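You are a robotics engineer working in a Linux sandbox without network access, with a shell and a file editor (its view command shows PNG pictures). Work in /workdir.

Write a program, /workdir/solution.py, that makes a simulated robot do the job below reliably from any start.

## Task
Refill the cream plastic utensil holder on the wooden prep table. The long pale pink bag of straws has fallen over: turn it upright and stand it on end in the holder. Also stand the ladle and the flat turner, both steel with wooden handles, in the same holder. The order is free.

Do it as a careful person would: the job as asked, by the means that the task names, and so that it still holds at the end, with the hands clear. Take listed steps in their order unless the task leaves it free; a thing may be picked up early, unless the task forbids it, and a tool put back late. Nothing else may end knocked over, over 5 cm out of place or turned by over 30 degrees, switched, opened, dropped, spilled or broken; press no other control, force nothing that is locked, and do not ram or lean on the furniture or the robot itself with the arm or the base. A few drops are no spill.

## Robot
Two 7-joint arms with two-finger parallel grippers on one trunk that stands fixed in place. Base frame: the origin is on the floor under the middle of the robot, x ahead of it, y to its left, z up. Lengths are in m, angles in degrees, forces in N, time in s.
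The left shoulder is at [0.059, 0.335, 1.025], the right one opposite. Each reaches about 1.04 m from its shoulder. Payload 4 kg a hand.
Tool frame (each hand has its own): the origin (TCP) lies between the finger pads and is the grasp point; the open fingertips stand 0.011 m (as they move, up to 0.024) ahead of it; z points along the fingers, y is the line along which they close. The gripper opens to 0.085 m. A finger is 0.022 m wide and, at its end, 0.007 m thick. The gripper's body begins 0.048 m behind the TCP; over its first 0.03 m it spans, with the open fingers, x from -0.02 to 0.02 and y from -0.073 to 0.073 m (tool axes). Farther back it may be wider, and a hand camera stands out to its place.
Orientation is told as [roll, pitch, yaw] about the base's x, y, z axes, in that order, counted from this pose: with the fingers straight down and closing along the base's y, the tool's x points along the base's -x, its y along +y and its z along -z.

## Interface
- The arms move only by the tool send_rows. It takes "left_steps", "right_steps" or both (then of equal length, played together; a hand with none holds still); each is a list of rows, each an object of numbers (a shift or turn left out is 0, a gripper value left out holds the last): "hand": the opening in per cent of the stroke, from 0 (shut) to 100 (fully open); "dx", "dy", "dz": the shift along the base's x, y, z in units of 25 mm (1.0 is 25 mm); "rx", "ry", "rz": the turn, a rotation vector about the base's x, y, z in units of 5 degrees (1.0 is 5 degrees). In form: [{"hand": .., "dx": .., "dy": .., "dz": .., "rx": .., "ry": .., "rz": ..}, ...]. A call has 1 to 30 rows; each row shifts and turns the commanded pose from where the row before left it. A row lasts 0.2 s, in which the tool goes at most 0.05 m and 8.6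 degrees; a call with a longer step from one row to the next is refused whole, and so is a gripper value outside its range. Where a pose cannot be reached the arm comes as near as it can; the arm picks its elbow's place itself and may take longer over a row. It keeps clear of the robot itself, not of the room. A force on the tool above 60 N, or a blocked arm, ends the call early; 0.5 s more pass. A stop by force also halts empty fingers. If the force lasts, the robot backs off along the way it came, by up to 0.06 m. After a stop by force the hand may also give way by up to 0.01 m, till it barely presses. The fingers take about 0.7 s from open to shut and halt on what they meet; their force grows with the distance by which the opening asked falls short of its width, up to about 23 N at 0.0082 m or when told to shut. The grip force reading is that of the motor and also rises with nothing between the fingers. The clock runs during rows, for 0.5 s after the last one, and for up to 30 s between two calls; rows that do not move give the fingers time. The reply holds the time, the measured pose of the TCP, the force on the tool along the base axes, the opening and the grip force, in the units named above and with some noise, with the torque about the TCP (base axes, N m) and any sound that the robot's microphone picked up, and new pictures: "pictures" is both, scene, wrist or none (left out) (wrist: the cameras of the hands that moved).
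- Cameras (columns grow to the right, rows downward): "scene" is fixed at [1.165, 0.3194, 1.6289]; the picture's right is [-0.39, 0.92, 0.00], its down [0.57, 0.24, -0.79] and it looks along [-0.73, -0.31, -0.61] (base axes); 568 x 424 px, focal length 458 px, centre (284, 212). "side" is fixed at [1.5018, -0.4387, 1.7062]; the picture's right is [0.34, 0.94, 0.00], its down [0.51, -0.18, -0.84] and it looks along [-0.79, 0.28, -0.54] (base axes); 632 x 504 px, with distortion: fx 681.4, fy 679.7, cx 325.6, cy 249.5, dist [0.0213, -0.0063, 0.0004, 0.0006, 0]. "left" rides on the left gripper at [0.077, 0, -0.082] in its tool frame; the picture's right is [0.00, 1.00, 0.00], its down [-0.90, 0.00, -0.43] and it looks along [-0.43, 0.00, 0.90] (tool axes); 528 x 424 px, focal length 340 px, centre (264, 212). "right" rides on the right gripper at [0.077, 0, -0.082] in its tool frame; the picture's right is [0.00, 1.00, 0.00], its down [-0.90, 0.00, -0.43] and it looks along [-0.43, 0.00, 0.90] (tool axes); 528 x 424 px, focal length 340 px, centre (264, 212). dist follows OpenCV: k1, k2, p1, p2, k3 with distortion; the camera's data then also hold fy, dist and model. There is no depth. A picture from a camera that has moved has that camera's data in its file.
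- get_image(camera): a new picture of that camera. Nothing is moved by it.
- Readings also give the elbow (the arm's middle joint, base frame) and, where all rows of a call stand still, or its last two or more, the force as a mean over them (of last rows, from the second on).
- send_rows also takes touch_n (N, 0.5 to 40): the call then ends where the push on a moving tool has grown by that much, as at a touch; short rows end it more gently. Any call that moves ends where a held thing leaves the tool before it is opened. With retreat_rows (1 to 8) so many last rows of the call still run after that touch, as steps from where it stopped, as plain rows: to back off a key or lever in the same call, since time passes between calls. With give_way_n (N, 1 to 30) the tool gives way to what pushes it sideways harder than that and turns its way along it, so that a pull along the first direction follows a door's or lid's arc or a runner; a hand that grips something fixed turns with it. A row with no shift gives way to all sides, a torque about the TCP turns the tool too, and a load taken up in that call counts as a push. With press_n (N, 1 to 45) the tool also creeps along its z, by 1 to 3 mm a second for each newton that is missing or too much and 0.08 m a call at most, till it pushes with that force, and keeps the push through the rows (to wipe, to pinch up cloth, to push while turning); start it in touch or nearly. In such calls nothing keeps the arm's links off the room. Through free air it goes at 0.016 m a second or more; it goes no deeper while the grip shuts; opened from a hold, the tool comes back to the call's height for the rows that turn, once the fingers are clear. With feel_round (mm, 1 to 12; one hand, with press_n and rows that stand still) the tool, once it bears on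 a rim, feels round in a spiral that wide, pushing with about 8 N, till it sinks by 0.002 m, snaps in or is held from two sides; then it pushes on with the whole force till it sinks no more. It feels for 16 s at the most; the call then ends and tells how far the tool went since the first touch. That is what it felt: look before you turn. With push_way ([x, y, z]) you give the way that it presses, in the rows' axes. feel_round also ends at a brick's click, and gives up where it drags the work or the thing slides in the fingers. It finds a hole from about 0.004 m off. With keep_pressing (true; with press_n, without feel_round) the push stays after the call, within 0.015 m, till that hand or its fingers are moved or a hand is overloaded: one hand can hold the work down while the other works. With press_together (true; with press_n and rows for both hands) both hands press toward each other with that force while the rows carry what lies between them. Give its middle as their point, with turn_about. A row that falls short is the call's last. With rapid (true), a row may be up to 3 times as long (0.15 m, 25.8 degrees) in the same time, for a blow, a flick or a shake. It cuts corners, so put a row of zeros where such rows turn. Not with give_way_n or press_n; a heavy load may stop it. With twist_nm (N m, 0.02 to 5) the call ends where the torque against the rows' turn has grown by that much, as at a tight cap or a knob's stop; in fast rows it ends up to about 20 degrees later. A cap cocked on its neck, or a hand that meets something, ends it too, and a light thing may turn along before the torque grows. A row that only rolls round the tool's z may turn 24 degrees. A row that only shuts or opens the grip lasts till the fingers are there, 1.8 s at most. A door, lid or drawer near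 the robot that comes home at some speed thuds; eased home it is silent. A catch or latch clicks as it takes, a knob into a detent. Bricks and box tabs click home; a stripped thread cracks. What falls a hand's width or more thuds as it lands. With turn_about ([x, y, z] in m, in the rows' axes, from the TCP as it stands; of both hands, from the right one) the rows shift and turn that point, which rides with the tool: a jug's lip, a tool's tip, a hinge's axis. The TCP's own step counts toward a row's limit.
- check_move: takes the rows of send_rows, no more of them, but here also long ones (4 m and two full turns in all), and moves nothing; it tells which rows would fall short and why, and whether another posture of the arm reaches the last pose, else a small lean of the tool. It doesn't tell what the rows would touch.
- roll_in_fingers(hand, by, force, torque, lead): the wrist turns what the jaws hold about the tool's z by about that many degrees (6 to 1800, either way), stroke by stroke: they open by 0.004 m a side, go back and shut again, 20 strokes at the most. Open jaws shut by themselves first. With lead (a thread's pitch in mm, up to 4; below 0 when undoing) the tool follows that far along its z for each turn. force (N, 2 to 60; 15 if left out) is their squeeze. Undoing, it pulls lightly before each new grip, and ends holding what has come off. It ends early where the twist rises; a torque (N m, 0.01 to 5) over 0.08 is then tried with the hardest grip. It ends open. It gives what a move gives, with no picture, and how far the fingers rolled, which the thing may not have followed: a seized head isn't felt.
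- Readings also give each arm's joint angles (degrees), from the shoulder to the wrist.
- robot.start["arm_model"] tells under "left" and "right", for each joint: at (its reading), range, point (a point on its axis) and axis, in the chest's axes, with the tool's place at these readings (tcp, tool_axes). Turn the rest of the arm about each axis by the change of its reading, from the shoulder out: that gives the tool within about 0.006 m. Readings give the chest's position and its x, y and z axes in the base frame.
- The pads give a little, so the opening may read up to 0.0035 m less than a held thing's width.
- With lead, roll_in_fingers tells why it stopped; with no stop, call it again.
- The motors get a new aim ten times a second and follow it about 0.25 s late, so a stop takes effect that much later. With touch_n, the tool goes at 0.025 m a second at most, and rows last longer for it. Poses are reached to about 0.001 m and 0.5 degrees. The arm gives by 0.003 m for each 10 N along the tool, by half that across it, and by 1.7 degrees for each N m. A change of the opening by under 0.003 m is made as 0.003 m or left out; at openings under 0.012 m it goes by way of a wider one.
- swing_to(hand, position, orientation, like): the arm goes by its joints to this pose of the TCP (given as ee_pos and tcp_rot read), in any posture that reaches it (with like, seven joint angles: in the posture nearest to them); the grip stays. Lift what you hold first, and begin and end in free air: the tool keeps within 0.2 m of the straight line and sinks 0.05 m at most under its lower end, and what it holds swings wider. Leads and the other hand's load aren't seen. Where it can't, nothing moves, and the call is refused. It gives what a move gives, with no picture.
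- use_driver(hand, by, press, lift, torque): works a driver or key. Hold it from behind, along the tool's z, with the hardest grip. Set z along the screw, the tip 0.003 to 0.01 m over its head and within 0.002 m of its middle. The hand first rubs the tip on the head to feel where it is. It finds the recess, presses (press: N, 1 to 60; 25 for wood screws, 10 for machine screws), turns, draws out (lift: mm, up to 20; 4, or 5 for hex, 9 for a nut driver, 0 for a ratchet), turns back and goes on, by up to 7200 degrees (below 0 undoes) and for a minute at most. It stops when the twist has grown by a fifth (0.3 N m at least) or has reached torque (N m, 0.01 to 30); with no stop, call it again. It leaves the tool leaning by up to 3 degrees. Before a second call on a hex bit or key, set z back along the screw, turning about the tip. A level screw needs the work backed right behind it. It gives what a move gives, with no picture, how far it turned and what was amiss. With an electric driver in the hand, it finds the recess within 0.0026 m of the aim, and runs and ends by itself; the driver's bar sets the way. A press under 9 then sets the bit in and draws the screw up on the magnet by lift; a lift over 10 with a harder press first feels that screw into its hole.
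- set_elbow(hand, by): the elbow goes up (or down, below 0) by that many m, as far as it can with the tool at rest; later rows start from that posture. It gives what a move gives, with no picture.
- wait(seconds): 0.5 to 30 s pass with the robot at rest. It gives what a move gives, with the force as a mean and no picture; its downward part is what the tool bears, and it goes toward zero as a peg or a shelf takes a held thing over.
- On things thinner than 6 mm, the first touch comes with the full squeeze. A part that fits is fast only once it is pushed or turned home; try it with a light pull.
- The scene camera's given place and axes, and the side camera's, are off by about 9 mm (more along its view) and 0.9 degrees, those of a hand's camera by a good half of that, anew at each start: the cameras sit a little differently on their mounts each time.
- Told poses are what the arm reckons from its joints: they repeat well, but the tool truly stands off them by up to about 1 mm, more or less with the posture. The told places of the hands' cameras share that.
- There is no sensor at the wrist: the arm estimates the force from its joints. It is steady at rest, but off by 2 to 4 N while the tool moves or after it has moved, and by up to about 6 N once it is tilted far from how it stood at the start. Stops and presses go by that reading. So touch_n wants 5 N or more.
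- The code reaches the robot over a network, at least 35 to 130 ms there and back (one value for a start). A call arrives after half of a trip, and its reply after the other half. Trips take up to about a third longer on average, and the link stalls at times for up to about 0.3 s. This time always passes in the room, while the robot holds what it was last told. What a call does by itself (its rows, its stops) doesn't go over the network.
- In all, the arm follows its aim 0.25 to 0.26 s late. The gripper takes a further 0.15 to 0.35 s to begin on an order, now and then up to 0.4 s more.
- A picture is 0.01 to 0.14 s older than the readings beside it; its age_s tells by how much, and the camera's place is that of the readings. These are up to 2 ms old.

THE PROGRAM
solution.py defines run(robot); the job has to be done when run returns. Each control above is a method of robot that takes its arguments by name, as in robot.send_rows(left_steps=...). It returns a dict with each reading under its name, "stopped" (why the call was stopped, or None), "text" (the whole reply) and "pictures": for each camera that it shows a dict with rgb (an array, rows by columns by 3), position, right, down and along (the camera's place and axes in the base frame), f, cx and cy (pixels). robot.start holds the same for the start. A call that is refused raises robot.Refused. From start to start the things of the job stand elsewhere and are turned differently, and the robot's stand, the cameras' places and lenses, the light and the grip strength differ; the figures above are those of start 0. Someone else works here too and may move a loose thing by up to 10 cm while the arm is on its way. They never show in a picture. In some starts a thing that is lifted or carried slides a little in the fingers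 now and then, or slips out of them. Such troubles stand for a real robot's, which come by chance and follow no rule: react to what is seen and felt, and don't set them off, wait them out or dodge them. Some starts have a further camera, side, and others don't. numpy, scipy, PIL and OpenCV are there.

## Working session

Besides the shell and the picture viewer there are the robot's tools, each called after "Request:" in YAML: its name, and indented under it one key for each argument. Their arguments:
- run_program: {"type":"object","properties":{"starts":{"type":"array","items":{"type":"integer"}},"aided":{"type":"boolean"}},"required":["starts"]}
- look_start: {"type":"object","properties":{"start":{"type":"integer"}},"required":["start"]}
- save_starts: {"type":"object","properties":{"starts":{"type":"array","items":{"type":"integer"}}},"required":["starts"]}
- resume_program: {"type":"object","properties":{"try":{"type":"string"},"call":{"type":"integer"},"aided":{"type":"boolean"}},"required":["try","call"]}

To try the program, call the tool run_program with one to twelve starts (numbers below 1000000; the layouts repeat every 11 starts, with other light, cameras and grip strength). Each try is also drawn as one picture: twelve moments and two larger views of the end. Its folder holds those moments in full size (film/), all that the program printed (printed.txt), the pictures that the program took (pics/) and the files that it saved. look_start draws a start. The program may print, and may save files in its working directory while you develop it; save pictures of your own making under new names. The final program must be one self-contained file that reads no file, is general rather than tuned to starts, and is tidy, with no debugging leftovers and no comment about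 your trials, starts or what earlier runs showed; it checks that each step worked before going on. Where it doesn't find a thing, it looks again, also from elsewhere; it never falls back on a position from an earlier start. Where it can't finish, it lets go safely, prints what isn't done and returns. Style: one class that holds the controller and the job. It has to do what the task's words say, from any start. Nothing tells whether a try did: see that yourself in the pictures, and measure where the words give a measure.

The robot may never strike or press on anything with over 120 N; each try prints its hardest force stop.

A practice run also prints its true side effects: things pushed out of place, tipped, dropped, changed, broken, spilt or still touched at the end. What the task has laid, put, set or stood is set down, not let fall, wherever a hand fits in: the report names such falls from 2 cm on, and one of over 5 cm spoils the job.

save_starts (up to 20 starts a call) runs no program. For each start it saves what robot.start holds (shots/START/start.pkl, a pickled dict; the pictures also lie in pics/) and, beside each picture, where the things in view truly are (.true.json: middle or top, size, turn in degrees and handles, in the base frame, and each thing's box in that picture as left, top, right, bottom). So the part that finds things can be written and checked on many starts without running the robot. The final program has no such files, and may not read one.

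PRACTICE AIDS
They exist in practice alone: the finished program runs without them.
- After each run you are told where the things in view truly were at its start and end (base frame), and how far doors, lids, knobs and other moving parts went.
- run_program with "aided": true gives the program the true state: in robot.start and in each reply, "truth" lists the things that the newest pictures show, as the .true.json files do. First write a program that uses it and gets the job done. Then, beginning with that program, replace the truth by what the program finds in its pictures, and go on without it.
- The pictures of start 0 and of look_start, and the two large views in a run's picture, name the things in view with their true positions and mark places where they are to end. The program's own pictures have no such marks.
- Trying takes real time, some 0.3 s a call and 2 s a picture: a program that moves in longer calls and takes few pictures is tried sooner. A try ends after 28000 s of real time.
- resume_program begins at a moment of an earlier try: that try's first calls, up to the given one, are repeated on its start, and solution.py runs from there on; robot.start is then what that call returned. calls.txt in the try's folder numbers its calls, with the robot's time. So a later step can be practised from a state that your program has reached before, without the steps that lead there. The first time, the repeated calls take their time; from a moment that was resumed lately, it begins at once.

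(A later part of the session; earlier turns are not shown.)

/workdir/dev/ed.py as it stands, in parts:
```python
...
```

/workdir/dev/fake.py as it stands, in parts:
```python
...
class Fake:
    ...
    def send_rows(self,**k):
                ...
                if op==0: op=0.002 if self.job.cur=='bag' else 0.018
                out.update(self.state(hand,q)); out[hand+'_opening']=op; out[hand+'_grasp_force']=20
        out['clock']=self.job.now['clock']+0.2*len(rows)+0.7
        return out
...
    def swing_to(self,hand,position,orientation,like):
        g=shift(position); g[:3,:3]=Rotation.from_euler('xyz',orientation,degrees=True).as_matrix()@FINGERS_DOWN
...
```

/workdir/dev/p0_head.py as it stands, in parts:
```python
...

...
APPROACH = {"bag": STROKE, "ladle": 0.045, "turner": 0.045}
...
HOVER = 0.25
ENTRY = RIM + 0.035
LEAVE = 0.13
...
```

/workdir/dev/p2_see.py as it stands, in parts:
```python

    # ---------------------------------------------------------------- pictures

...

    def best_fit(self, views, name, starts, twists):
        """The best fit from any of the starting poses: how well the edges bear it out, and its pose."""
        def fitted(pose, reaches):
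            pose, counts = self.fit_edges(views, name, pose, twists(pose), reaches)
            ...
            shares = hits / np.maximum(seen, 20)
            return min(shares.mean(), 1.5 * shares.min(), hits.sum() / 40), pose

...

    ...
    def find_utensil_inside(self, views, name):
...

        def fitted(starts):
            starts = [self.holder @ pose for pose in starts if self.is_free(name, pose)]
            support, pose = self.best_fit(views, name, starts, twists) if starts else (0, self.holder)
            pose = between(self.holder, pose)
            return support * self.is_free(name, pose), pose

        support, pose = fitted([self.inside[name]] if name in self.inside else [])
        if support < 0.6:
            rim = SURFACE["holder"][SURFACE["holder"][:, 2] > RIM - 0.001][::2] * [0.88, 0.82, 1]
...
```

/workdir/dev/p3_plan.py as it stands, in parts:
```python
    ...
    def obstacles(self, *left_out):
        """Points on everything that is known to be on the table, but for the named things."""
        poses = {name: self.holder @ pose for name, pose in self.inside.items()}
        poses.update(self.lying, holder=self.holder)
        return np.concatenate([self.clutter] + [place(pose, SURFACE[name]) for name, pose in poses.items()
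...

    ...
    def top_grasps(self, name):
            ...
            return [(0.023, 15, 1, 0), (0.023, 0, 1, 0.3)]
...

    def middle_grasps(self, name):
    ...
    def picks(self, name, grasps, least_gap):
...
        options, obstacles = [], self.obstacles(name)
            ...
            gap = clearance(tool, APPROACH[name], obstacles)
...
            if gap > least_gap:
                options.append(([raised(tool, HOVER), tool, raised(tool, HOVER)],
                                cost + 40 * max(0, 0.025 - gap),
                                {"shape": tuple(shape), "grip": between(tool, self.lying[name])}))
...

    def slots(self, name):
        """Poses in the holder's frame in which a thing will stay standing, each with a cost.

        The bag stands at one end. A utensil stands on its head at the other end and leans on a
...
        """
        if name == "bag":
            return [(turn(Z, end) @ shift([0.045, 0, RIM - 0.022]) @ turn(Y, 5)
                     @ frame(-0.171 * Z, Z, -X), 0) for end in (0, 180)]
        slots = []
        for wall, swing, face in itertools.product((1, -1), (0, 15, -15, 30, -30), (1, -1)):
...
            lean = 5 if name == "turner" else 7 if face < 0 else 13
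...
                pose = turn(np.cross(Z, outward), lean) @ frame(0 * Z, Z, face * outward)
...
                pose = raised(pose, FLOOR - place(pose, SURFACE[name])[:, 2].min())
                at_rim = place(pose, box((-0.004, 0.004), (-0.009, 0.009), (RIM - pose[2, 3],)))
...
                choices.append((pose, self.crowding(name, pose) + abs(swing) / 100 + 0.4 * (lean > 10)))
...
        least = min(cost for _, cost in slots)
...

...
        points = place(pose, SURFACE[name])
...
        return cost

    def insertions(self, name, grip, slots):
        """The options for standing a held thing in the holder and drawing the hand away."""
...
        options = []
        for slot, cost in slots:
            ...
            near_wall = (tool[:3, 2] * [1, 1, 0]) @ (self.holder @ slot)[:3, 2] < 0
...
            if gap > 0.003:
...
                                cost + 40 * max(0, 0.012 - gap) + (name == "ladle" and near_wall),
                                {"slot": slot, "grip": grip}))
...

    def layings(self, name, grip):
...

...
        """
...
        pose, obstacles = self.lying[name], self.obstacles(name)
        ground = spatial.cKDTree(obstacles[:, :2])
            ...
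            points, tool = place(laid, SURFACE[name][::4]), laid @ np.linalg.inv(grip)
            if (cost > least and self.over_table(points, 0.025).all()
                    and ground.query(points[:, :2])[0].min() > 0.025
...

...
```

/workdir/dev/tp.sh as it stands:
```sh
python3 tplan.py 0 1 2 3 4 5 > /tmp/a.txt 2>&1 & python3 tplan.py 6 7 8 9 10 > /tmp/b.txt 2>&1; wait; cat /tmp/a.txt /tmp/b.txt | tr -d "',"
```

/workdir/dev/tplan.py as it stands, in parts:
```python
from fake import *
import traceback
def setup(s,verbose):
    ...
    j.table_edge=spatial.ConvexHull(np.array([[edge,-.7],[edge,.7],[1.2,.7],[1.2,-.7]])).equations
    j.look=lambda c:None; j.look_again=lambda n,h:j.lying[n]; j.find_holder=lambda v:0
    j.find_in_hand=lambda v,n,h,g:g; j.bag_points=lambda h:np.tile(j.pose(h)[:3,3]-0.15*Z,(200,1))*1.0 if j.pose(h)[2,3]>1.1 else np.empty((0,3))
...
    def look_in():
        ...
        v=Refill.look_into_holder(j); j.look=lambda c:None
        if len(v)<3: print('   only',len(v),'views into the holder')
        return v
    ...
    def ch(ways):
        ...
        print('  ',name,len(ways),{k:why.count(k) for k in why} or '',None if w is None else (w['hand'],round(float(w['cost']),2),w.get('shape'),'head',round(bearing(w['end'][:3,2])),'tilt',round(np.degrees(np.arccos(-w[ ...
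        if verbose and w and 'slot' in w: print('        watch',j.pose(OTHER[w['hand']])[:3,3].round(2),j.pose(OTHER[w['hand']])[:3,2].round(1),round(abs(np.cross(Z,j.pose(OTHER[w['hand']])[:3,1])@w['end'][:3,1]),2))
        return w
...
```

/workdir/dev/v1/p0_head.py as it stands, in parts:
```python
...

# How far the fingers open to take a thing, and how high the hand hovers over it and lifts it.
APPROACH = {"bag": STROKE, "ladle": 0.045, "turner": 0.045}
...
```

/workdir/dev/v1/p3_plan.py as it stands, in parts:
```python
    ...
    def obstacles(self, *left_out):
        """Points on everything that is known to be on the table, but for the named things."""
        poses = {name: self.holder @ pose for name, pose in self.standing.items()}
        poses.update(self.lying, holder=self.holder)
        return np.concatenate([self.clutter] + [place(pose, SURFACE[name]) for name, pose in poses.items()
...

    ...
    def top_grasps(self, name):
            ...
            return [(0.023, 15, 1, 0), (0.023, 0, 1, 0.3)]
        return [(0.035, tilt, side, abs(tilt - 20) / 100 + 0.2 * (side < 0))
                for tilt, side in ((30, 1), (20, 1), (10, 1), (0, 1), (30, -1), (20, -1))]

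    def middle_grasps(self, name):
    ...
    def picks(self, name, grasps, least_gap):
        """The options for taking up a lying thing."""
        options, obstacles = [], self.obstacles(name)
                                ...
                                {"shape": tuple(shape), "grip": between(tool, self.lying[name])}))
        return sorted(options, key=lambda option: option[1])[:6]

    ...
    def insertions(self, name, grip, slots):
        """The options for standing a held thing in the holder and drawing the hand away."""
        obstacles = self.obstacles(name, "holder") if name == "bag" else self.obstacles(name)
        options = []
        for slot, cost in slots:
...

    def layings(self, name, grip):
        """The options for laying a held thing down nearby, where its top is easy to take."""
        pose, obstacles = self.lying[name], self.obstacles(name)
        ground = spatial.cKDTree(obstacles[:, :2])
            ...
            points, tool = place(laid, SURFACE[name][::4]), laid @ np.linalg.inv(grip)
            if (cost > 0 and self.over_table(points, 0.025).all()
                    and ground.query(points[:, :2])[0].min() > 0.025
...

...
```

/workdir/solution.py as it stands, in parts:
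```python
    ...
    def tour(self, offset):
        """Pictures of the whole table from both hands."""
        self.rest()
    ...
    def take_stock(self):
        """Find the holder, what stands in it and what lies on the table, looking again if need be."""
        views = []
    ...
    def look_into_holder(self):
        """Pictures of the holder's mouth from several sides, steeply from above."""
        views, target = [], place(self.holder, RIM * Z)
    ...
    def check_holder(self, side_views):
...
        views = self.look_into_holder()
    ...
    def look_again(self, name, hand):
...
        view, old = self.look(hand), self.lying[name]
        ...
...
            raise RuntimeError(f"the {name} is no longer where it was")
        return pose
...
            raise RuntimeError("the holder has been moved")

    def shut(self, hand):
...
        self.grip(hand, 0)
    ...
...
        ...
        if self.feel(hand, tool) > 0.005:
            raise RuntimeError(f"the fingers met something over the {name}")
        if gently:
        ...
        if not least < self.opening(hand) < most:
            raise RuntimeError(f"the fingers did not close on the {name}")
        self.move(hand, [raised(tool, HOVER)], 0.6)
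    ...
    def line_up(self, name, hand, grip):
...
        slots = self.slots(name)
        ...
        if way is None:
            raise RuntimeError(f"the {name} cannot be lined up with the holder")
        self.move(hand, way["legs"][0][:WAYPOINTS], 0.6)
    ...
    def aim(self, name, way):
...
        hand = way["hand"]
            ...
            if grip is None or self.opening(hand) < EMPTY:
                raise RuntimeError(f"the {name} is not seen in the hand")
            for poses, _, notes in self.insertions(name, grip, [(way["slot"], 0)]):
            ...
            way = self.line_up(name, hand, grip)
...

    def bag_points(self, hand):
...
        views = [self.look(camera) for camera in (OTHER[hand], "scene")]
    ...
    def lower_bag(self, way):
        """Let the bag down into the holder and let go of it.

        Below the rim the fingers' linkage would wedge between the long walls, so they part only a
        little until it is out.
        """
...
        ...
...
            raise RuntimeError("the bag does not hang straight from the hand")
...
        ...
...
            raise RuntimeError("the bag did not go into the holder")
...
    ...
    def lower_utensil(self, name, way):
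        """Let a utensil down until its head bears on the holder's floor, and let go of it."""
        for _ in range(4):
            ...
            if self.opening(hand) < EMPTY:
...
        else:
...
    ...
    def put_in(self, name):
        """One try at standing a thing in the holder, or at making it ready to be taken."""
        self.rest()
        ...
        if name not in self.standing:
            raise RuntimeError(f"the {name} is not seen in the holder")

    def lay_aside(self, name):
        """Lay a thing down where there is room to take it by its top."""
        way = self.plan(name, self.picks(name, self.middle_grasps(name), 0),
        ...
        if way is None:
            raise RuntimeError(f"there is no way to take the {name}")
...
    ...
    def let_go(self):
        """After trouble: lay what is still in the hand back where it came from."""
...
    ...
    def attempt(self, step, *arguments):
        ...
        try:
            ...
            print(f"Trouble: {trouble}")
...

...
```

```bash
cd /workdir/dev; python3 - <<'EOF'
from ed import edit
s=open('p3_plan.py').read()
def cut(a,b): 
    i=s.index(a); return s[i:s.index(b,i)] if b else s[i:]
edit('p3_plan.py',
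('in self.standing.items()}\n        poses.update','in self.inside.items()}\n        poses.update'),
('''        return [(0.035, tilt, side, abs(tilt - 20) / 100 + 0.2 * (side < 0))
                for tilt, side in ((30, 1), (20, 1), (10, 1), (0, 1), (30, -1), (20, -1))]
''','''        return [(0.035, tilt, side, (tilt - 10) ** 2 / 1000 + 0.2 * (side < 0))
                for tilt, side in ((20, 1), (30, 1), (10, 1), (0, 1), (30, -1), (20, -1), (10, -1))]
'''),
('''        """The options for taking up a lying thing."""''','''        """The options for taking up a lying thing. A grasp that has been tried before costs more."""'''),
('''            if gap > least_gap:
''','''            cost += 0.2 * self.grasps_tried.count((name, *shape))
            if gap > least_gap:
'''),
('''        return sorted(options, key=lambda option: option[1])[:6]''','''        return sorted(options, key=lambda option: option[1])[:7]'''),
(cut('''    def slots(''','''    def insertions'''),
'''    def slots(self, name):
        """Poses in the holder's frame in which a thing will stay standing, each with a cost.

        The bag stands at one end. A utensil stands on its head at the other end and leans on a
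        long wall; the ladle leans best with its bowl open to the middle, and toward a corner.
        """
        if name == "bag":
            return [(turn(Z, end) @ shift([0.045, 0, RIM - 0.022]) @ turn(Y, 5)
                     @ frame(-0.171 * Z, Z, -X), 0) for end in (0, 180)]
        slots = []
        for wall, swing, face in itertools.product((1, -1), (0, 15, -15, 30, -30), (1, -1)):
            outward, choices = level(90 * wall + swing), []
            lean = 5 if name == "turner" else 7 if face < 0 else 13
            for along in np.linspace(-0.034, 0.034, 9):
                pose = turn(np.cross(Z, outward), lean) @ frame(0 * Z, Z, face * outward)
                pose = turn(Y, 3 * np.sign(along) * (name == "ladle")) @ pose
                pose = raised(pose, FLOOR - place(pose, SURFACE[name])[:, 2].min())
                at_rim = place(pose, box((-0.004, 0.004), (-0.009, 0.009), (RIM - pose[2, 3],)))
                pose[:2, 3] = along, wall * (INNER[1] - 0.0015 - (wall * at_rim[:, 1]).max())
                choices.append((pose, self.crowding(name, pose) + abs(swing) / 100 + 0.4 * (lean > 10)))
            slots.append(min(choices, key=lambda choice: choice[1]))
        least = min(cost for _, cost in slots)
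        return [(pose, cost - least) for pose, cost in slots if cost < least + 1.2]

    def crowding(self, name, pose):
        """A cost for what a utensil's head comes close to on its way down to a pose in the holder."""
        points = place(pose, SURFACE[name])
        head = points[points[:, 2] < 0.08, :2]
        cost = 200 * max(0, 0.005 - (INNER - np.abs(head)).min()) + 8 * (0.034 - abs(pose[0, 3]))
        cost += 1.5 * sum(np.linalg.norm(foot - pose[:2, 3]) < 0.02 for foot in self.blocked)
        others = [(place(known, SURFACE[other]), 2.5) for other, known in self.inside.items()]
        for spots, weight in (*others, (self.straws, 5)):
            if len(spots):
                gaps = spatial.distance.cdist(head, spots[:, :2]).min(1)
                nearness = np.clip(1.3 - gaps / 0.007, 0, 1)
                cost += nearness.max() + weight * nearness.mean()
        return cost

'''),
('''        obstacles = self.obstacles(name, "holder") if name == "bag" else self.obstacles(name)
''','''        obstacles = self.obstacles(name, "holder" if name == "bag" else None)
'''),
('''            if gap > 0.003:
                options.append(([raised(tool, ENTRY), raised(tool, ENTRY / 2), tool, raised(tool, LEAVE)],
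''','''            entry = tool @ BAG_ENTRY if name == "bag" else tool
            if gap > 0.003:
                options.append(([raised(entry, ENTRY), raised(entry, ENTRY / 2), tool, raised(tool, LEAVE)],
'''),
('''        """The options for laying a held thing down nearby, where its top is easy to take."""
''','''        """The options for laying a held thing down where its top is easy to take.

        The nearest places come first, but the more often it has been taken, the farther it goes.
        """
        least = 0.5 * min(3, sum(tried[0] == name for tried in self.grasps_tried))
'''),
('(cost > 0 and','(cost > least and'))
EOF
cat > p4_job.py <<'EOF'

    # ---------------------------------------------------------------- taking stock

    def tour(self, offset):
        """Pictures of the whole table from both hands."""
        self.rest()
        views = [self.look(hand) for hand in HANDS]
        for position, yaw, pitch in TOUR[1:]:
            stop = np.add(position, offset)
            self.play({hand: [self.tour_pose(hand, stop, yaw, pitch)] for hand in HANDS}, 0.9)
            views += [self.look(hand) for hand in HANDS]
        return views

    def take_stock(self):
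        """Find the holder, what stands in it and what lies on the table, looking again if need be."""
        views = []
        for offset in ((0, 0, 0), (0, 0.16, 0.02), (-0.06, -0.04, 0.06)):
            first = not views and self.holder is None
            if first:
                views = [self.make_view(hand, self.robot.start["pictures"][hand]) for hand in HANDS]
            views += self.tour(offset)
            for hand in HANDS if first else ():
                self.calibrate(hand, [view for view in views if view["camera"] == hand])
            if not self.attempt(self.find_holder, views):
                continue
            if self.table_edge is None:
                self.find_table(views)
                self.align_scene_camera()
            found = self.find_utensils(views, set(UTENSILS) - self.standing)
            found["bag"] = self.find_bag(views)
            self.lying = {name: pose for name, pose in found.items()
                          if pose is not None and name not in self.standing}
            self.inside = {name: pose for name, pose in self.inside.items() if name not in self.lying}
            self.clutter = self.find_clutter(views)
            if len(self.lying) < len(LENGTH):
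                self.check_holder([])
            if all(name in self.lying or name in self.standing for name in LENGTH):
                return

    def look_into_holder(self):
        """Pictures of the holder's mouth from several sides, steeply from above."""
        views, target = [], place(self.holder, RIM * Z)
        for hand in sorted(HANDS, key=lambda hand: np.linalg.norm(self.pose(hand)[:3, 3] - target)):
            start = self.pose(hand)
            for _ in range(3):
                goals = [(tool, apart(start, tool))
                         for tool in self.viewpoints(target, 0.3, (62, 74, 84))
                         if all(np.linalg.norm((tool @ CAMERA_MOUNT - view["pose"])[:3, 3]) > 0.1
                                for view in views)]
                if not self.travel(hand, goals):
                    break
                views.append(self.look(hand))
            if len(views) >= 2:
                break
            self.rest()
        return views

    def check_holder(self, side_views):
        """Look in the holder for all that does not lie on the table, and note how it stands."""
        views = self.look_into_holder()
        self.find_holder(views + side_views)
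        self.standing = set()
        for name in sorted(set(UTENSILS) - set(self.lying), key=lambda name: (name not in self.inside, name)):
            pose = self.find_utensil_inside(views + side_views, name)
            if pose is not None:
                self.inside[name] = pose
                self.standing.add(name)
        straws = self.find_bag_inside(views)
        self.trace("straws", len(straws), *([straws.min(0), straws.mean(0), straws.max(0)] if len(straws) else []))  # DEV
        if "bag" in self.lying:
            self.straws = np.empty((0, 3))
        elif (straws[:, 2] > 0.12).sum() > 40:
            self.straws = straws
            self.standing.add("bag")

    # ---------------------------------------------------------------- the job

    def look_again(self, name, hand):
        """The pose of the thing under a hand. It is an error if it has been moved far."""
        view, old = self.look(hand), self.lying[name]
        if name == "bag":
            pose = self.find_bag([view], old)
        else:
            support, pose = self.best_fit([self.without_holder(view)], name, [old], self.flat_twists)
            self.trace("again", name, support, apart(old, pose))  # DEV
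            pose = pose if support > 0.5 else None
        top = shift((LENGTH[name] - 0.03) * Z)
        if pose is None or apart(old @ top, pose @ top) > 0.03:
            raise RuntimeError(f"the {name} is no longer where it was")
        return pose

    def watch_holder(self, hand):
        """Make sure, with the idle hand's camera, that the holder is where the hand expects it."""
        if self.find_holder([self.look(OTHER[hand])]) > 2 * MOVED:
            raise RuntimeError("the holder has been moved")

    def shut(self, hand):
        """Shut the fingers. Where they stall on thin film with little force, they pinch anew."""
        self.grip(hand, 0)
        for _ in range(3):
            if self.opening(hand) < 0.008 and self.now[hand + "_grasp_force"] < 14:
                self.grip(hand, 0.008)
                self.grip(hand, 0)

    def pick(self, name, way, gently=False):
        """Take a lying thing up and carry it to the first of the way's straight poses."""
        hand, distance = way["hand"], way["shape"][0]
        self.move(hand, way["legs"][0][:WAYPOINTS], opening=STROKE)
        for height in (0.12, 0.045):
            self.lying[name] = self.look_again(name, hand)
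            tool = self.grasp(name, self.lying[name], *way["shape"])
            self.move(hand, [raised(tool, height)], opening=APPROACH[name])
        self.watch_holder(hand)
        self.look_again(name, hand)
        self.grasps_tried.append((name, *way["shape"]))
        if self.feel(hand, tool) > 0.005:
            raise RuntimeError(f"the fingers met something over the {name}")
        if gently:
            self.grip(hand, 0.02)
        else:
            self.shut(hand)
        self.holding, self.trail = (name, hand), []
        least, most = GRIP_WIDTH["bag" if name == "bag" else "handle" if distance < HANDLE_LENGTH else "shaft"]
        if not least < self.opening(hand) < most:
            raise RuntimeError(f"the fingers did not close on the {name}")
        self.move(hand, [raised(tool, HOVER)], 0.6)
        self.move(hand, way["legs"][1][:WAYPOINTS], 0.7)

    def line_up(self, name, hand, grip):
        """Carry a held thing to above the best place for it in the holder. Returns the way."""
        slots = self.slots(name)
        way = self.choose(self.extend([self.way_so_far(hand)],
                                      lambda _: self.insertions(name, grip, slots), name))
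        if way is None:
            raise RuntimeError(f"the {name} cannot be lined up with the holder")
        self.move(hand, way["legs"][0][:WAYPOINTS], 0.6)
        return way

    def aim(self, name, way):
        """Over the holder, see how the thing sits in the hand. Returns the way that puts it in."""
        hand = way["hand"]
        for _ in range(4):
            self.now.update(self.robot.wait(seconds=0.8))
            views = [self.look(camera) for camera in (OTHER[hand], hand)]
            self.find_holder(views)
            grip = BAG_GRIP if name == "bag" else self.find_in_hand(views[:1], name, hand, way["grip"])
            if grip is None or self.opening(hand) < EMPTY:
                raise RuntimeError(f"the {name} is not seen in the hand")
            for poses, _, notes in self.insertions(name, grip, [(way["slot"], 0)]):
                if apart(self.pose(hand), poses[0]) < 0.02 and self.in_reach(hand, poses):
                    return dict(way, poses=poses, **notes)
            way = self.line_up(name, hand, grip)
        raise RuntimeError(f"the {name} does not keep still in the hand")

    def bag_points(self, hand):
        """Points in the held bag, but for its part in the holder, as seen from two sides."""
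        views = [self.look(camera) for camera in (OTHER[hand], "scene")]
        return self.find_bag_in_air(views, self.pose(hand)[:3, 3])

    def lower_bag(self, way):
        """Let the bag down into the holder and let go of it.

        Below the rim the fingers' linkage would wedge between the long walls, so they part only a
        little until it is out.
        """
        way = self.aim("bag", way)
        hand, (entry, _, goal, above) = way["hand"], way["poses"]
        points = self.bag_points(hand) - self.pose(hand)[:3, 3]
        foot = points[points[:, 2] < -0.125]
        self.trace("hang", len(points), len(foot), foot.mean(0) @ np.c_[level(bearing(entry[:3, 2])), entry[:3, 1], Z] if len(foot) else None)  # DEV
        if len(foot) < 100 or np.linalg.norm(foot.mean(0)[:2]) > 0.07:
            raise RuntimeError("the bag does not hang straight from the hand")
        over = place(np.linalg.inv(self.holder), entry[:3, 3] + foot.mean(0))[:2]
        entry = shift(self.holder[:3, :2] @ (np.clip(over, [-0.02, 0], [0.02, 0]) - over)) @ entry
        self.move(hand, [entry, raised(entry, -0.1), raised(goal, 0.045)], 0.3)
        beside = np.abs(place(np.linalg.inv(self.holder), self.bag_points(hand)))[:, :2] > OUTER + 0.005
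        self.trace("outside", len(beside), beside.any(1).sum())  # DEV
        if beside.any(1).sum() > 60 or self.feel(hand, goal) > 0.012:
            raise RuntimeError("the bag did not go into the holder")
        self.holding, self.straws = None, place(way["slot"], SURFACE["bag"])
        self.grip(hand, 0.0125)
        self.move(hand, [raised(goal, 0.018)], 0.15)
        self.grip(hand, 0.03)
        self.move(hand, [raised(goal, 0.05)], 0.2)
        self.move(hand, [above], opening=STROKE)

    def lower_utensil(self, name, way):
        """Let a utensil down until its head bears on the holder's floor, and let go of it."""
        for _ in range(4):
            way = self.aim(name, way)
            hand, (entry, _, goal, above) = way["hand"], way["poses"]
            self.move(hand, [entry], 0.3)
            if self.feel(hand, raised(goal, -0.015)) < 0.04:
                break
            self.blocked.append(way["slot"][:2, 3])
            self.play({hand: [entry]}, 0.3)
            if self.opening(hand) < EMPTY:
                raise RuntimeError(f"the {name} has slipped from the hand")
            way = self.line_up(name, hand, way["grip"])
        else:
            raise RuntimeError(f"something is in the {name}'s way in the holder")
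        self.watch_holder(hand)
        self.holding, self.inside[name], self.blocked = None, way["slot"], []
        self.grip(hand, APPROACH[name])
        self.move(hand, [raised(self.pose(hand), 0.07)], 0.3)
        self.move(hand, [above], opening=STROKE)

    def put_in(self, name):
        """One try at standing a thing in the holder, or at making it ready to be taken."""
        self.rest()
        slots = self.slots(name)
        way = self.plan(name, self.picks(name, self.top_grasps(name), 0.012), lambda way: self.insertions(
            name, BAG_GRIP if name == "bag" else way["grip"], slots))
        if way is None:
            self.lay_aside(name)
            return
        self.pick(name, way)
        if name == "bag":
            self.lower_bag(way)
        else:
            self.lower_utensil(name, way)
        del self.lying[name]
        self.check_holder([self.look(camera) for camera in HANDS])
        if name not in self.standing:
            raise RuntimeError(f"the {name} is not seen in the holder")

    def lay_aside(self, name):
        """Lay a thing down where there is room to take it by its top."""
        way = self.plan(name, self.picks(name, self.middle_grasps(name), 0),
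                        lambda way: self.layings(name, way["grip"]))
        if way is None:
            raise RuntimeError(f"there is no way to take the {name}")
        self.pick(name, way, gently=name == "bag")
        hand, (_, down, up) = way["hand"], way["poses"]
        self.move(hand, [raised(down, 0.05)], 0.6)
        self.feel(hand, down)
        self.holding, self.lying[name] = None, way["laid"]
        self.grip(hand, APPROACH[name])
        self.move(hand, [up])

    def let_go(self):
        """After trouble: lay what is still in the hand back where it came from."""
        if not self.holding:
            return
        (name, hand), self.holding = self.holding, None
        if self.trail and self.opening(hand) > EMPTY:
            self.play({hand: [*self.trail[:0:-1], raised(self.trail[0], 0.1)]}, 0.6)
        if self.trail and self.opening(hand) > EMPTY:
            self.feel(hand, self.trail[0])
        if not self.trail or self.opening(hand) > EMPTY:
            self.grip(hand, APPROACH[name])

    def attempt(self, step, *arguments):
        """Run a step. Returns whether it went through, and tells what was amiss if not."""
        try:
            step(*arguments)
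        except (RuntimeError, ValueError, self.robot.Refused) as trouble:
            if isinstance(trouble, ValueError): print("0", __import__("traceback").format_exc())  # DEV
            print(f"Trouble: {trouble}")
            return False
        return True

    def work(self):
        tries = dict.fromkeys(LENGTH, 0)
        self.attempt(self.take_stock)
        while todo := [name for name in LENGTH if name in self.lying and tries[name] < 10]:
            if todo[0] in SKIP: tries[todo[0]] = 99; continue  # DEV
            tries[todo[0]] += 1
            self.trace("==", todo[0], "real", __import__("time").time() - self.began)  # DEV
            if not self.attempt(self.put_in, todo[0]):
                self.attempt(self.let_go)
                self.attempt(self.take_stock)
        self.attempt(self.rest)
        undone = ", ".join(name for name in LENGTH if name not in self.standing)
        print(f"Not seen standing in the holder: {undone}" if undone else "All three stand in the holder.")


def run(robot):
    return dev_run(robot)  # DEV
    Refill(robot).work()
EOF
python3 - <<'EOF'
from ed import edit
edit('p0_head.py',('''HOVER = 0.25
''','''GRIP_WIDTH = {"bag": (EMPTY, 0.03), "handle": (0.014, 0.022), "shaft": (0.004, 0.012)}
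HOVER = 0.25
'''),
('''# How far the fingers open to take a thing, and how high the hand hovers over it and lifts it.''','''# How far the fingers open to take a thing, how they close on it, and how high the hand goes.'''))
edit('tplan.py',
('j.look_again=lambda n,h:0;','j.look_again=lambda n,h:j.lying[n];'),
('j.bag_offset=lambda h,v:0*Z; j.find_bag_in_air=lambda v,c:np.empty((0,3))','j.bag_points=lambda h:np.tile(j.pose(h)[:3,3]-0.15*Z,(200,1))*1.0 if j.pose(h)[2,3]>1.1 else np.empty((0,3))'),
('j.check_standing=lambda n,v:True','j.find_utensil_inside=lambda v,n:j.inside[n]; j.find_bag_inside=lambda v:j.straws'),
("if len(v)<2: print('   only'","if len(v)<3: print('   only'"),
("        if w and 'slot' in w: print('        watch'","        if verbose and w and 'slot' in w: print('        watch'"))
edit('fake.py',
("out[hand+'_opening']=op","out[hand+'_opening']=op; out[hand+'_grasp_force']=20"),
("    def swing_to(","    def wait(self,seconds): return {}\n    def swing_to("))
EOF
python3 build.py dev; time sh tp.sh
```

```text
start 0
   bag 2  (right 0.45 (0.023 15 1) head 82 tilt 35 [0.03 0.0 0.018] [0.09 0.0 1.0])
   ladle 21  (left 0.54 (0.035 10 1) head -7 tilt 73 [-0.026 -0.015 0.001] [-0.05 -0.12 0.99])
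   turner 0  None
   turner 16  (left 0.47 (0.085 0 1) head 0 tilt 0 [0.0 0.06 0.0] 0)
   turner 9  (left 1.27 (0.035 30 1) head -8 tilt 65 [-0.034 0.023 0.004] [0.0 0.09 1.0])
   clock 210 cpu 8.5 checks 64 [ladle turner bag]
start 1
   bag 1  (right 1.16 (0.023 0 1) head 95 tilt 35 [0.03 0.0 0.018] [0.09 0.0 1.0])
   ladle 16  (left 0.81 (0.035 10 1) head 21 tilt 74 [-0.026 -0.014 0.002] [-0.02 -0.12 0.99])
   turner 0  None
   turner 16  (left 0.78 (0.085 -15 1) head -60 tilt 15 [0.0 0.06 0.0] 30)
   turner 6  (left 1.09 (0.035 20 1) head 5 tilt 75 [-0.034 0.023 0.004] [0.0 0.09 1.0])
   clock 218 cpu 8.7 checks 64 [ladle turner bag]
start 2
   bag 0  None
   bag 16  (right 1.77 (0.08 0 -1) head 0 tilt 0 [0.0 -0.03 0.0] 60)
   bag 2  (right 0.39 (0.023 15 1) head 90 tilt 35 [0.03 0.0 0.018] [0.09 0.0 1.0])
   ladle 14  (left 0.6 (0.035 10 1) head -29 tilt 72 [-0.034 -0.014 0.001] [-0.11 -0.11 0.99])
   turner 3  (left 1.05 (0.035 10 -1) head -15 tilt 85 [-0.034 0.021 0.004] [0.02 0.08 1.0])
   clock 230 cpu 10.8 checks 64 [ladle turner bag]
start 3
   bag 2  (right 0.39 (0.023 15 1) head 21 tilt 35 [0.03 0.0 0.018] [0.09 0.0 1.0])
   ladle 3  (left 1.02 (0.035 10 -1) head -83 tilt 72 [-0.034 -0.014 0.001] [-0.08 -0.12 0.99])
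   turner 19  (left 1.88 (0.035 10 1) head -84 tilt 85 [-0.034 0.021 0.004] [0.02 0.08 1.0])
   clock 201 cpu 6.7 checks 52 [ladle turner bag]
start 4
   bag 0  None
   bag 16  (right 1.59 (0.1 0 1) head 0 tilt 0 [0.06 -0.03 0.0] -120)
   bag 2  (right 0.83 (0.023 0 1) head -34 tilt 35 [0.03 0.0 0.018] [0.09 0.0 1.0])
   ladle 31  (left 0.54 (0.035 10 1) head -108 tilt 74 [-0.026 -0.014 0.002] [-0.02 -0.12 0.99])
   turner 3  (left 2.88 (0.035 10 -1) head -109 tilt 85 [-0.034 0.021 0.004] [-0.02 0.08 1.0])
   clock 242 cpu 10.5 checks 63 [ladle turner bag]
start 5
   bag 1  (right 0.58 (0.023 0 1) head 41 tilt 35 [-0.03 0.0 0.018] [-0.09 0.0 1.0])
   ladle 10  (left 1.08 (0.035 0 1) head -49 tilt 83 [0.026 0.015 0.001] [0.05 0.12 0.99])
   turner 11  (left 0.96 (0.035 30 1) head -49 tilt 65 [0.034 -0.023 0.004] [0.0 -0.09 1.0])
   clock 186 cpu 6.3 checks 52 [ladle turner bag]
start 6
   bag 1  (right 1.35 (0.023 0 1) head 113 tilt 35 [-0.03 0.0 0.018] [-0.09 0.0 1.0])
   ladle 0  None
   ladle 16  (left 1.41 (0.085 0 1) head 0 tilt 0 [-0.06 0.12 0.0] 0)
   ladle 16  (left 0.46 (0.035 10 1) head 9 tilt 72 [0.034 0.014 0.001] [0.08 0.12 0.99])
   turner 11  (left 0.68 (0.035 10 -1) head 8 tilt 85 [0.034 -0.021 0.004] [-0.02 -0.08 1.0])
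   clock 216 cpu 8.8 checks 64 [ladle turner bag]
start 7
   bag 2  (right 0.44 (0.023 15 1) head -7 tilt 35 [0.03 0.0 0.018] [0.09 0.0 1.0])
   ladle 24  (left 0.51 (0.035 0 1) head -97 tilt 83 [-0.026 -0.015 0.001] [-0.05 -0.12 0.99])
   turner 15  (left 1.71 (0.035 10 1) head -97 tilt 85 [-0.034 0.023 0.004] [0.0 0.09 1.0])
   clock 182 cpu 7.4 checks 52 [ladle turner bag]
start 8
   bag 1  (right 1.23 (0.023 0 1) head -43 tilt 35 [0.03 0.0 0.018] [0.09 0.0 1.0])
   ladle 8  (left 0.72 (0.035 10 1) head -102 tilt 75 [-0.026 -0.015 0.002] [0.01 -0.11 0.99])
   turner 7  (left 1.31 (0.035 10 1) head -103 tilt 85 [-0.034 0.021 0.004] [-0.04 0.08 1.0])
   clock 186 cpu 6.9 checks 52 [ladle turner bag]
start 9
   bag 1  (right 1.26 (0.023 0 1) head -13 tilt 35 [0.03 0.0 0.018] [0.09 0.0 1.0])
   ladle 0  None
   ladle 16  (left 1.16 (0.085 0 1) head 0 tilt 0 [-0.06 0.06 0.0] 0)
   ladle 16  (left 0.38 (0.035 10 1) head -87 tilt 74 [-0.026 -0.014 0.002] [-0.02 -0.12 0.99])
   turner 16  (left 0.84 (0.035 10 -1) head -88 tilt 85 [-0.034 0.021 0.004] [-0.02 0.08 1.0])
   clock 224 cpu 8.2 checks 63 [ladle turner bag]
start 10
   bag 1  (right 1.42 (0.023 0 1) head 107 tilt 35 [0.03 0.0 0.018] [0.09 0.0 1.0])
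   ladle 16  (left 0.62 (0.035 10 -1) head 3 tilt 72 [-0.034 -0.014 0.001] [-0.08 -0.12 0.99])
   turner 16  (left 0.52 (0.035 10 1) head 2 tilt 85 [-0.034 0.021 0.004] [0.02 0.08 1.0])
   clock 183 cpu 6.6 checks 53 [ladle turner bag]
real	0m52.417s
user	1m28.912s
sys	0m1.613s
```

```bash
cd /workdir/dev; cp p?_*.py /tmp/ ; cat > t7.py <<'EOF'
"""replay the tours of runs: find things, compare with truth"""
from rp import *
import sys,time
def tru(E):
    T={}
    for e in E:
        for t in e['truth'] or []: T[t['name']]=t
    return T
for run in sys.argv[1:]:
  for d in sorted(glob.glob(f'/workdir/runs/{run}'),key=lambda d:(len(d),d)):
    j,L=load(d.split('/')[-1]); j.trace=lambda *a:None
    idx=[i for i,e in enumerate(L) if e['by'] in('tour','<listcomp>') ]
    groups=[]
    for i in idx:
        if groups and groups[-1][-1]==i-1: groups[-1].append(i)
        else: groups.append([i])
    for g in [g for g in groups if len(g)>=10][:3]:
        g=g[:10]; t0=time.process_time()
        V=[view(j,L[i]) for i in g]; j.holder=next(e['holder'] for e in L[g[-1]+1:]+L[::-1] if e['holder'] is not None); j.find_holder(V)
        T=tru([L[i] for i in g]); want=[n for n in UTENSILS if n in T and T[n]['centre'][2]<0.85]
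        U=j.find_utensils(V,want); U['bag']=j.find_bag(V); out=[]
        for n in LENGTH:
            t=T.get('straw bag' if n=='bag' else n); p=U.get(n)
            if p is None: out.append(f"{n}:None"+('' if t is None or t['centre'][2]>0.85 else ' MISSED')); continue
            if t is None: out.append(f'{n}: no truth'); continue
            c=place(p,LENGTH[n]/2*Z); ya=bearing(p[:3,2])-(t['yaw']-90 if n=='bag' else t['yaw']+180)
            out.append(f"{n}:{np.rint((c-t['centre'])*1000).astype(int)} {(ya+180)%360-180:.0f}")
        print(d[-8:],g[0],*out,round(time.process_time()-t0,1))
EOF
(python3 t7.py '011_start[0-4]' > /tmp/a.txt 2>&1 & python3 t7.py '011_start[5-9]' '011_start1?' > /tmp/b.txt 2>&1; wait; cat /tmp/a.txt /tmp/b.txt)
```

```text
1_start0 0 bag:[-2 -6 -1] 1 ladle:[ -1   1 -10] 0 turner:[-1  0 -1] 0 4.7
1_start0 38 bag:None ladle:None turner:[-1  0 -1] -0 4.6
1_start1 0 bag:[-1 -2 -2] 0 ladle:[  1   1 -11] -1 turner:[ 1  1 -2] -0 4.5
1_start1 44 bag:None ladle:None turner:[ 1  0 -2] -0 4.5
1_start2 0 bag:[-1 -1 -1] 1 ladle:[  1  -1 -10] 0 turner:[ 1  0 -1] 0 4.6
Traceback (most recent call last):
  File "/workdir/dev/t7.py", line 26, in <module>
    c=place(p,LENGTH[n]/2*Z); ya=bearing(p[:3,2])-(t['yaw']-90 if n=='bag' else t['yaw']+180)
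                                                   ~^^^^^^^
KeyError: 'yaw'
1_start6 0 bag:[-2  1  0] 1 ladle:[ 1  1 -9] -0 turner:[1 1 0] -0 4.2
1_start6 35 bag:None MISSED ladle:[ 1  1 -9] -0 turner:[1 1 0] -0 4.3
1_start6 61 bag:None MISSED ladle:None turner:[1 1 0] -0 4.2
1_start8 0 bag:[-1 -1 -2] 1 ladle:[ -1   1 -11] -0 turner:[-1  1 -2] -0 4.1
1_start8 34 bag:None ladle:None turner:[-1  1 -2] 0 4.4
1_start9 0 bag:[-1 -2 -1] 0 ladle:[  2   0 -10] 0 turner:[ 1  0 -1] 0 4.4
_start10 0 bag:[-1 -1 -1] 0 ladle:[  1   1 -10] 0 turner:[ 1  0 -1] -0 4.1
_start16 0 bag:[-2 -5  0] 0 ladle:[-1  0 -9] 0 turner:[-2  0  0] 0 5.0
Traceback (most recent call last):
  File "/workdir/dev/t7.py", line 19, in <module>
    V=[view(j,L[i]) for i in g]; j.holder=next(e['holder'] for e in L[g[-1]+1:]+L[::-1] if e['holder'] is not None); j.find_holder(V)
                                                                                                                     ~~~~~~~~~~~~~^^^
  File "<string>", line 805, in find_holder
RuntimeError: the holder is not to be seen
```

```bash
cd /workdir/dev; sed -i "s/if t is None: out.append(f'{n}: no truth')/if t is None or 'yaw' not in t: out.append(f'{n}: no truth')/" t7.py; (python3 t7.py '011_start[34]' > /tmp/a.txt 2>&1 & python3 t7.py '011_start18' > /tmp/b.txt 2>&1; wait; cat /tmp/a.txt /tmp/b.txt | tail -12); grep -n "holder \|Trouble\|==" ../runs/011_start16/trace.txt | cut -c1-110 | head -30
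```

```text
1_start3 0 bag:[-1 -1  1] 1 ladle:[ 0  0 -8] 0 turner:[0 0 1] 0 4.3
1_start4 0 bag:[-1 -2  0] 0 ladle:[ 1 -1 -9] -0 turner:[ 1 -1  0] 0 4.5
_start18 0 bag:[-1 -1  0] 1 ladle:[ 1  0 -9] 0 turner:[0 0 0] 0 4.4
1:17 holder 0.646 [ 0.544 -0.025  0.78 ] 40.683
6:31 bag in holder 0 None
7:55 holder 0.604 [ 0.545 -0.025  0.78 ] 40.756
10:68 bag in holder 0 None
11:92 holder 0.661 [ 0.545 -0.026  0.78 ] 40.33
14:107 bag in holder 0 None
15:107 == ladle real 457.465
19:131 holder 0.684 [ 0.546 -0.026  0.78 ] 40.93
22:134 holder 0.823 [ 0.546 -0.025  0.78 ] 40.814
29:150 holder 0.795 [ 0.546 -0.026  0.78 ] 40.779
37:168 ladle in holder 0.846 [ 0.083 -0.025  0.002] [-0.431  0.123  0.894]
38:168 == turner real 736.889
42:187 holder 0.809 [ 0.547 -0.026  0.78 ] 40.326
45:189 holder 0.79 [ 0.547 -0.026  0.78 ] 40.337
52:203 holder 0.754 [ 0.546 -0.026  0.78 ] 40.279
60:221 turner in holder 0.598 [-0.025 -0.024  0.004] [-0.024 -0.085  0.996]
```

```bash
cd /workdir/dev; cat > t8.py <<'EOF'
from rp import *
import sys,time
for run in sys.argv[1:]:
  for d in sorted(glob.glob(f'/workdir/runs/{run}'),key=lambda d:(len(d),d)):
    j,L=load(d.split('/')[-1]); j.trace=lambda *a:None; out=[]
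    for i,e in enumerate(L):
        watcher=(e['by']=='look_again' and L[i-1]['by']=='look_again' and L[i-1]['cam']!=e['cam'] and e['st']['clock']==L[i-1]['st']['clock']) or (e['by']=='aim' and e['cam'] not in (e['holding'][1],'scene')) or e['by']=='watch_holder'
        if not watcher: continue
        v=view(j,e); s,p=j.best_fit([v],'holder',[j.holder],j.flat_twists); out.append((s,apart(p,j.holder)))
    a=np.array(out); print(d[-8:],len(a),'support',np.percentile(a[:,0],[0,25,50]),'moved',np.percentile(a[:,1],[50,90,100]))
EOF
python3 t8.py '011_start*' '010_start*'
```

```text
1_start0 13 support [0.738 0.792 0.859] moved [0.001 0.002 0.004]
1_start1 13 support [0.681 0.735 0.771] moved [0.001 0.006 0.006]
1_start2 15 support [0.66  0.745 0.83 ] moved [0.001 0.004 0.006]
1_start3 12 support [0.701 0.742 0.788] moved [0.    0.002 0.004]
1_start4 11 support [0.758 0.777 0.79 ] moved [0.001 0.004 0.004]
1_start6 32 support [0.728 0.782 0.8  ] moved [0.    0.004 0.005]
1_start8 9 support [0.716 0.746 0.757] moved [0.    0.004 0.006]
1_start9 10 support [0.719 0.762 0.802] moved [0.    0.002 0.004]
_start10 9 support [0.687 0.711 0.741] moved [0.001 0.003 0.005]
_start16 6 support [0.681 0.791 0.797] moved [0.    0.003 0.003]
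_start18 10 support [0.751 0.775 0.808] moved [0.    0.002 0.003]
0_start5 10 support [0.784 0.797 0.82 ] moved [0.001 0.002 0.004]
0_start7 9 support [0.702 0.733 0.749] moved [0.    0.006 0.006]
```

```bash
cd /workdir/dev; cat > t9.py <<'EOF'
from rp import *
import sys,time
for run in sys.argv[1:]:
  for d in sorted(glob.glob(f'/workdir/runs/{run}'),key=lambda d:(len(d),d)):
    j,L=load(d.split('/')[-1]); j.trace=lambda *a:None
    groups=[]
    for i,e in enumerate(L):
        if e['by']!='look_into_holder': continue
        if groups and groups[-1][-1]==i-1: groups[-1].append(i)
        else: groups.append([i])
    for g in groups[:3]:
        V=[view(j,L[i]) for i in g]; t0=time.process_time(); S=j.find_bag_inside(V); t1=time.process_time()
        u=j.find_utensil_inside(V,'ladle') if len(sys.argv)==2 or g is groups[0] else 0
        print(d[-8:],g,len(S),(S[:,2]>0.12).sum(),*([S.min(0),S.max(0)] if len(S) else []),None if u is None else 'LADLE' if u is not 0 else '',round(t1-t0,1),round(time.process_time()-t1,1))
EOF
python3 -W ignore t9.py '011_start?' '011_start1?'; python3 hist.py '011_start[0489]' | grep -i "bag\|--" | cut -c1-150
```

```text
1_start0 [22, 23] 3912 1092 [ 0.008 -0.024  0.03 ] [0.068 0.044 0.198] LADLE 0.0 1.5
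1_start0 [48, 49] 3783 1037 [ 0.008 -0.024  0.03 ] [0.068 0.04  0.198]  0.0 0.0
1_start1 [22, 23] 4643 1352 [ 0.008 -0.032  0.03 ] [0.068 0.044 0.198] LADLE 0.0 1.5
1_start1 [54, 55] 4415 1350 [ 0.008 -0.032  0.03 ] [0.068 0.04  0.198]  0.0 0.0
1_start2 [47, 48] 5206 1623 [ 0.008 -0.04   0.03 ] [0.068 0.044 0.198] LADLE 0.0 1.5
1_start3 [22, 23] 2708 752 [ 0.008 -0.028  0.03 ] [0.068 0.024 0.198] LADLE 0.0 1.5
1_start4 [28, 29] 3211 865 [-0.068 -0.032  0.03 ] [-0.028  0.044  0.198] LADLE 0.0 1.6
1_start6 [45, 46] 6310 1558 [-0.068 -0.04   0.03 ] [0.048 0.028 0.198] LADLE 0.0 1.5
1_start6 [71, 72] 3237 678 [-0.068 -0.036  0.03 ] [0.036 0.036 0.198]  0.0 0.0
1_start6 [83, 84] 3458 821 [-0.068 -0.036  0.03 ] [0.036 0.032 0.198]  0.0 0.0
1_start8 [22, 23] 5757 1931 [-0.068 -0.036  0.03 ] [0.012 0.028 0.198] LADLE 0.0 1.5
1_start8 [44, 45] 5103 1740 [-0.068 -0.036  0.03 ] [0.008 0.028 0.198]  0.0 0.0
1_start9 [22, 23] 5155 1545 [-0.068 -0.028  0.03 ] [0.004 0.032 0.198] LADLE 0.0 1.5
_start10 [22, 23] 5276 1551 [-0.008 -0.032  0.03 ] [0.068 0.032 0.198] LADLE 0.0 1.6
_start16 [11, 12] 0 0 None 0.0 1.6
_start16 [23, 24] 0 0  0.0 0.0
_start16 [35, 36] 0 0  0.0 0.0
_start18 [22, 23] 2977 848 [-0.068 -0.036  0.03 ] [-0.024  0.028  0.198] LADLE 0.0 1.6
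-- 011_start0
20 61 bag c[45 2 136] top220 29 37 76|14 2 48|38 -27 96|77 1 214
22 75 bag c[42 13 85] top174 46 46 118|1 12 12|36 -26 25|70 12 134
-- 011_start4
26 106 bag c[-52 4 122] top219 -41 29 80|-66 29 173|-52 -32 73|-30 -31 47
28 119 bag c[-51 13 85] top176 -39 39 120|-69 45 171|-48 -34 2|-30 -32 15
48 217 bag c[-40 13 58] top142 -8 35 43|-59 41 63|-53 -32 11|-21 -36 7; ladle c[30 12 135] foot[31 -20 -3] top[30 44 273] lean13; turner c[-36 14 141]
-- 011_start8
20 61 bag c[-24 4 151] top225 20 33 74|-73 3 215|-52 -20 186|20 -10 71
22 73 bag c[-38 -4 77] top163 7 31 5|-64 16 98|-69 -33 105|11 -23 16
-- 011_start9
20 58 bag c[-32 3 147] top226 -2 31 62|-73 2 214|-52 -20 188|-1 -23 74
22 71 bag c[-39 -2 80] top168 2 27 2|-61 22 101|-69 -28 111|4 -27 15
```

```bash
cd /workdir/dev; cat > t10.py <<'EOF'
from rp import *
ims=[]
for run,g,names in (('011_start0',[22,23],['ladle']),('011_start0',[48,49],['ladle']),('011_start6',[71,72],['ladle']),('011_start8',[22,23],['ladle'])):
    j,L=load(run); V=[view(j,L[i]) for i in g]
    for n in names:
        p=j.find_utensil_inside(V,n)
    for v in V:
        im=draw(v,n,j.holder@p,sc=1) if p is not None else v['rgb'][:,:,::-1]
        ims.append(im[40:384,64:464])
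cv2.imwrite('m.png',np.vstack([np.hstack(ims[:4]),np.hstack(ims[4:])]))
EOF
python3 t10.py
```

```text
77 ladle in holder 0.567 [-0.019  0.015 -0.002] [0.343 0.127 0.931]
197 ladle in holder 0.642 [-0.029 -0.006 -0.002] [ 0.002 -0.172  0.985]
304 ladle in holder 0.585 [0.067 0.018 0.02 ] [-0.545 -0.222  0.809]
75 ladle in holder 0.468 [-0.037  0.014  0.003] [0.414 0.118 0.903]
```

View /workdir/dev/m.png

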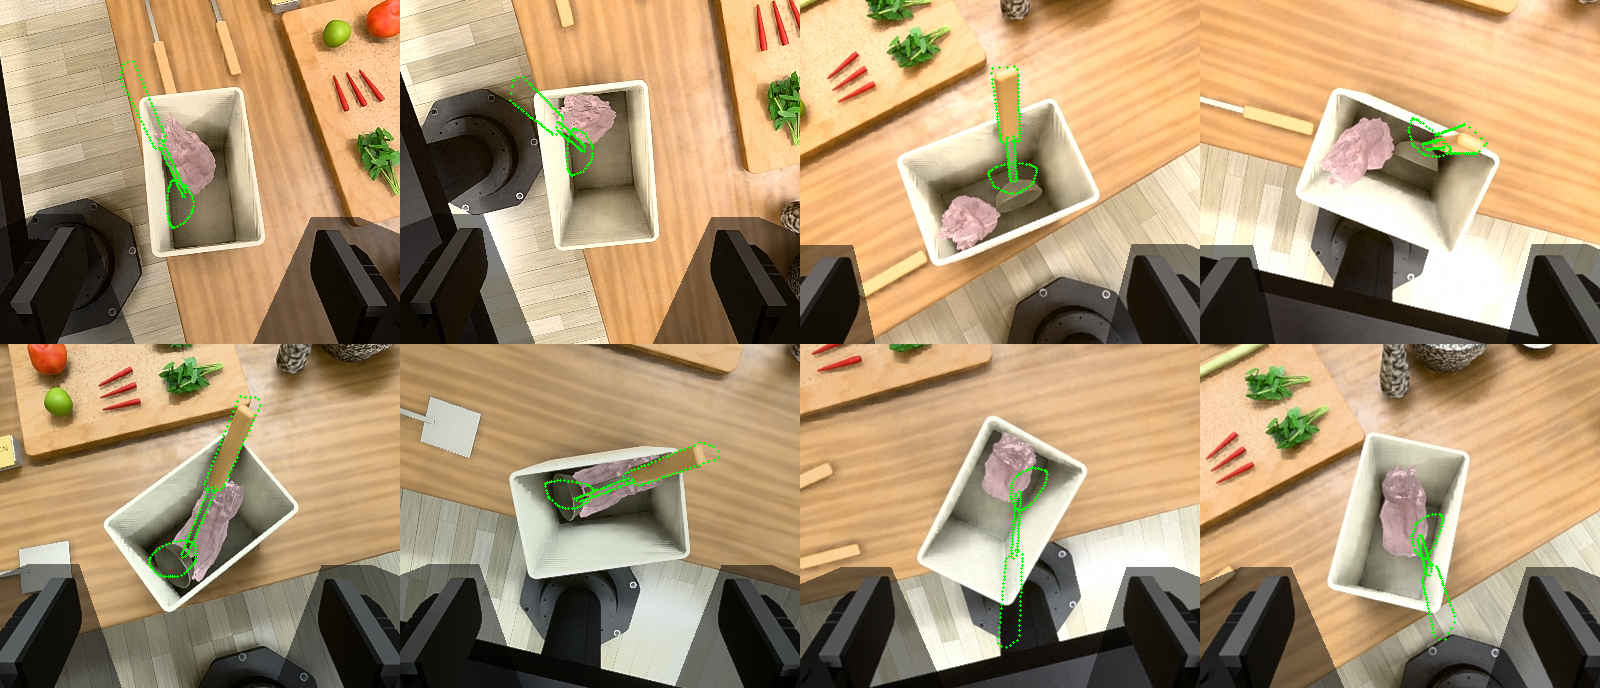

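```bash
cd /workdir/dev; python3 - <<'EOF'
from ed import edit
edit('p2_see.py',
('''    def best_fit(self, views, name, starts, twists):
        """The best fit from any of the starting poses: how well the edges bear it out, and its pose."""
''','''    def best_fit(self, views, name, starts, twists, credit=lambda pose: 1):
        """The best fit from any of the starting poses: how well the edges bear it out, and its pose."""
'''),
('''hits.sum() / 40), pose''','''hits.sum() / 40) * credit(pose), pose'''),
('''        def fitted(starts):
            starts = [self.holder @ pose for pose in starts if self.is_free(name, pose)]
            support, pose = self.best_fit(views, name, starts, twists) if starts else (0, self.holder)
            pose = between(self.holder, pose)
            return support * self.is_free(name, pose), pose

        support, pose = fitted([self.inside[name]] if name in self.inside else [])
''','''        def credit(pose):
            handle = place(pose, np.outer(LENGTH[name] - np.linspace(0.03, 0.095, 14), Z))[None]
            wood = [sample(view["wood"], pixels := project(view, handle))[
                (sample(view["clear"], pixels) > 0.99) & self.in_sight(view, handle)] for view in views]
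            share = np.concatenate(wood).sum() / max(14, sum(map(len, wood)))
            return self.is_free(name, between(self.holder, pose)) * min(1, share / 0.9) ** 3

        def fitted(starts):
            support, pose = self.best_fit(views, name, self.holder @ np.array(starts), twists, credit)
            return support, between(self.holder, pose)

        support, pose = fitted([self.inside[name]]) if name in self.inside else (-1, None)
'''))
EOF
python3 t10.py; sed -i "s/if len(sys.argv)==2 or g is groups\[0\] else 0/if 1 else 0/" t9.py;  python3 -W ignore t9.py '011_start?' '011_start1?' | awk '{print $1,$2,$3,$(NF-2)}' | tr '\n' ';'
```

```text
77 ladle in holder 0.146 [0.049 0.014 0.014] [-0.493 -0.24   0.836]
197 ladle in holder 0.642 [-0.029 -0.006 -0.002] [ 0.002 -0.172  0.985]
304 ladle in holder 0.585 [0.067 0.018 0.02 ] [-0.545 -0.222  0.809]
75 ladle in holder 0.1 [-0.026  0.02   0.006] [-0.186  0.121  0.975]
1_start0 [22, 23] None;1_start0 [48, 49] LADLE;1_start1 [22, 23] None;1_start1 [54, 55] LADLE;1_start2 [47, 48] None;1_start3 [22, 23] None;1_start4 [28, 29] None;1_start6 [45, 46] None;1_start6 [71, 72] LADLE;1_start6 [83, 84] LADLE;1_start8 [22, 23] None;1_start8 [44, 45] LADLE;1_start9 [22, 23] None;_start10 [22, 23] None;_start16 [11, 12] None;_start16 [23, 24] None;_start16 [35, 36] None;_start18 [22, 23] None;
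```

```bash
cd /workdir/dev; python3 build.py dev; mkdir -p v2; cp p?_*.py v2/
```

```text
(no output)
```

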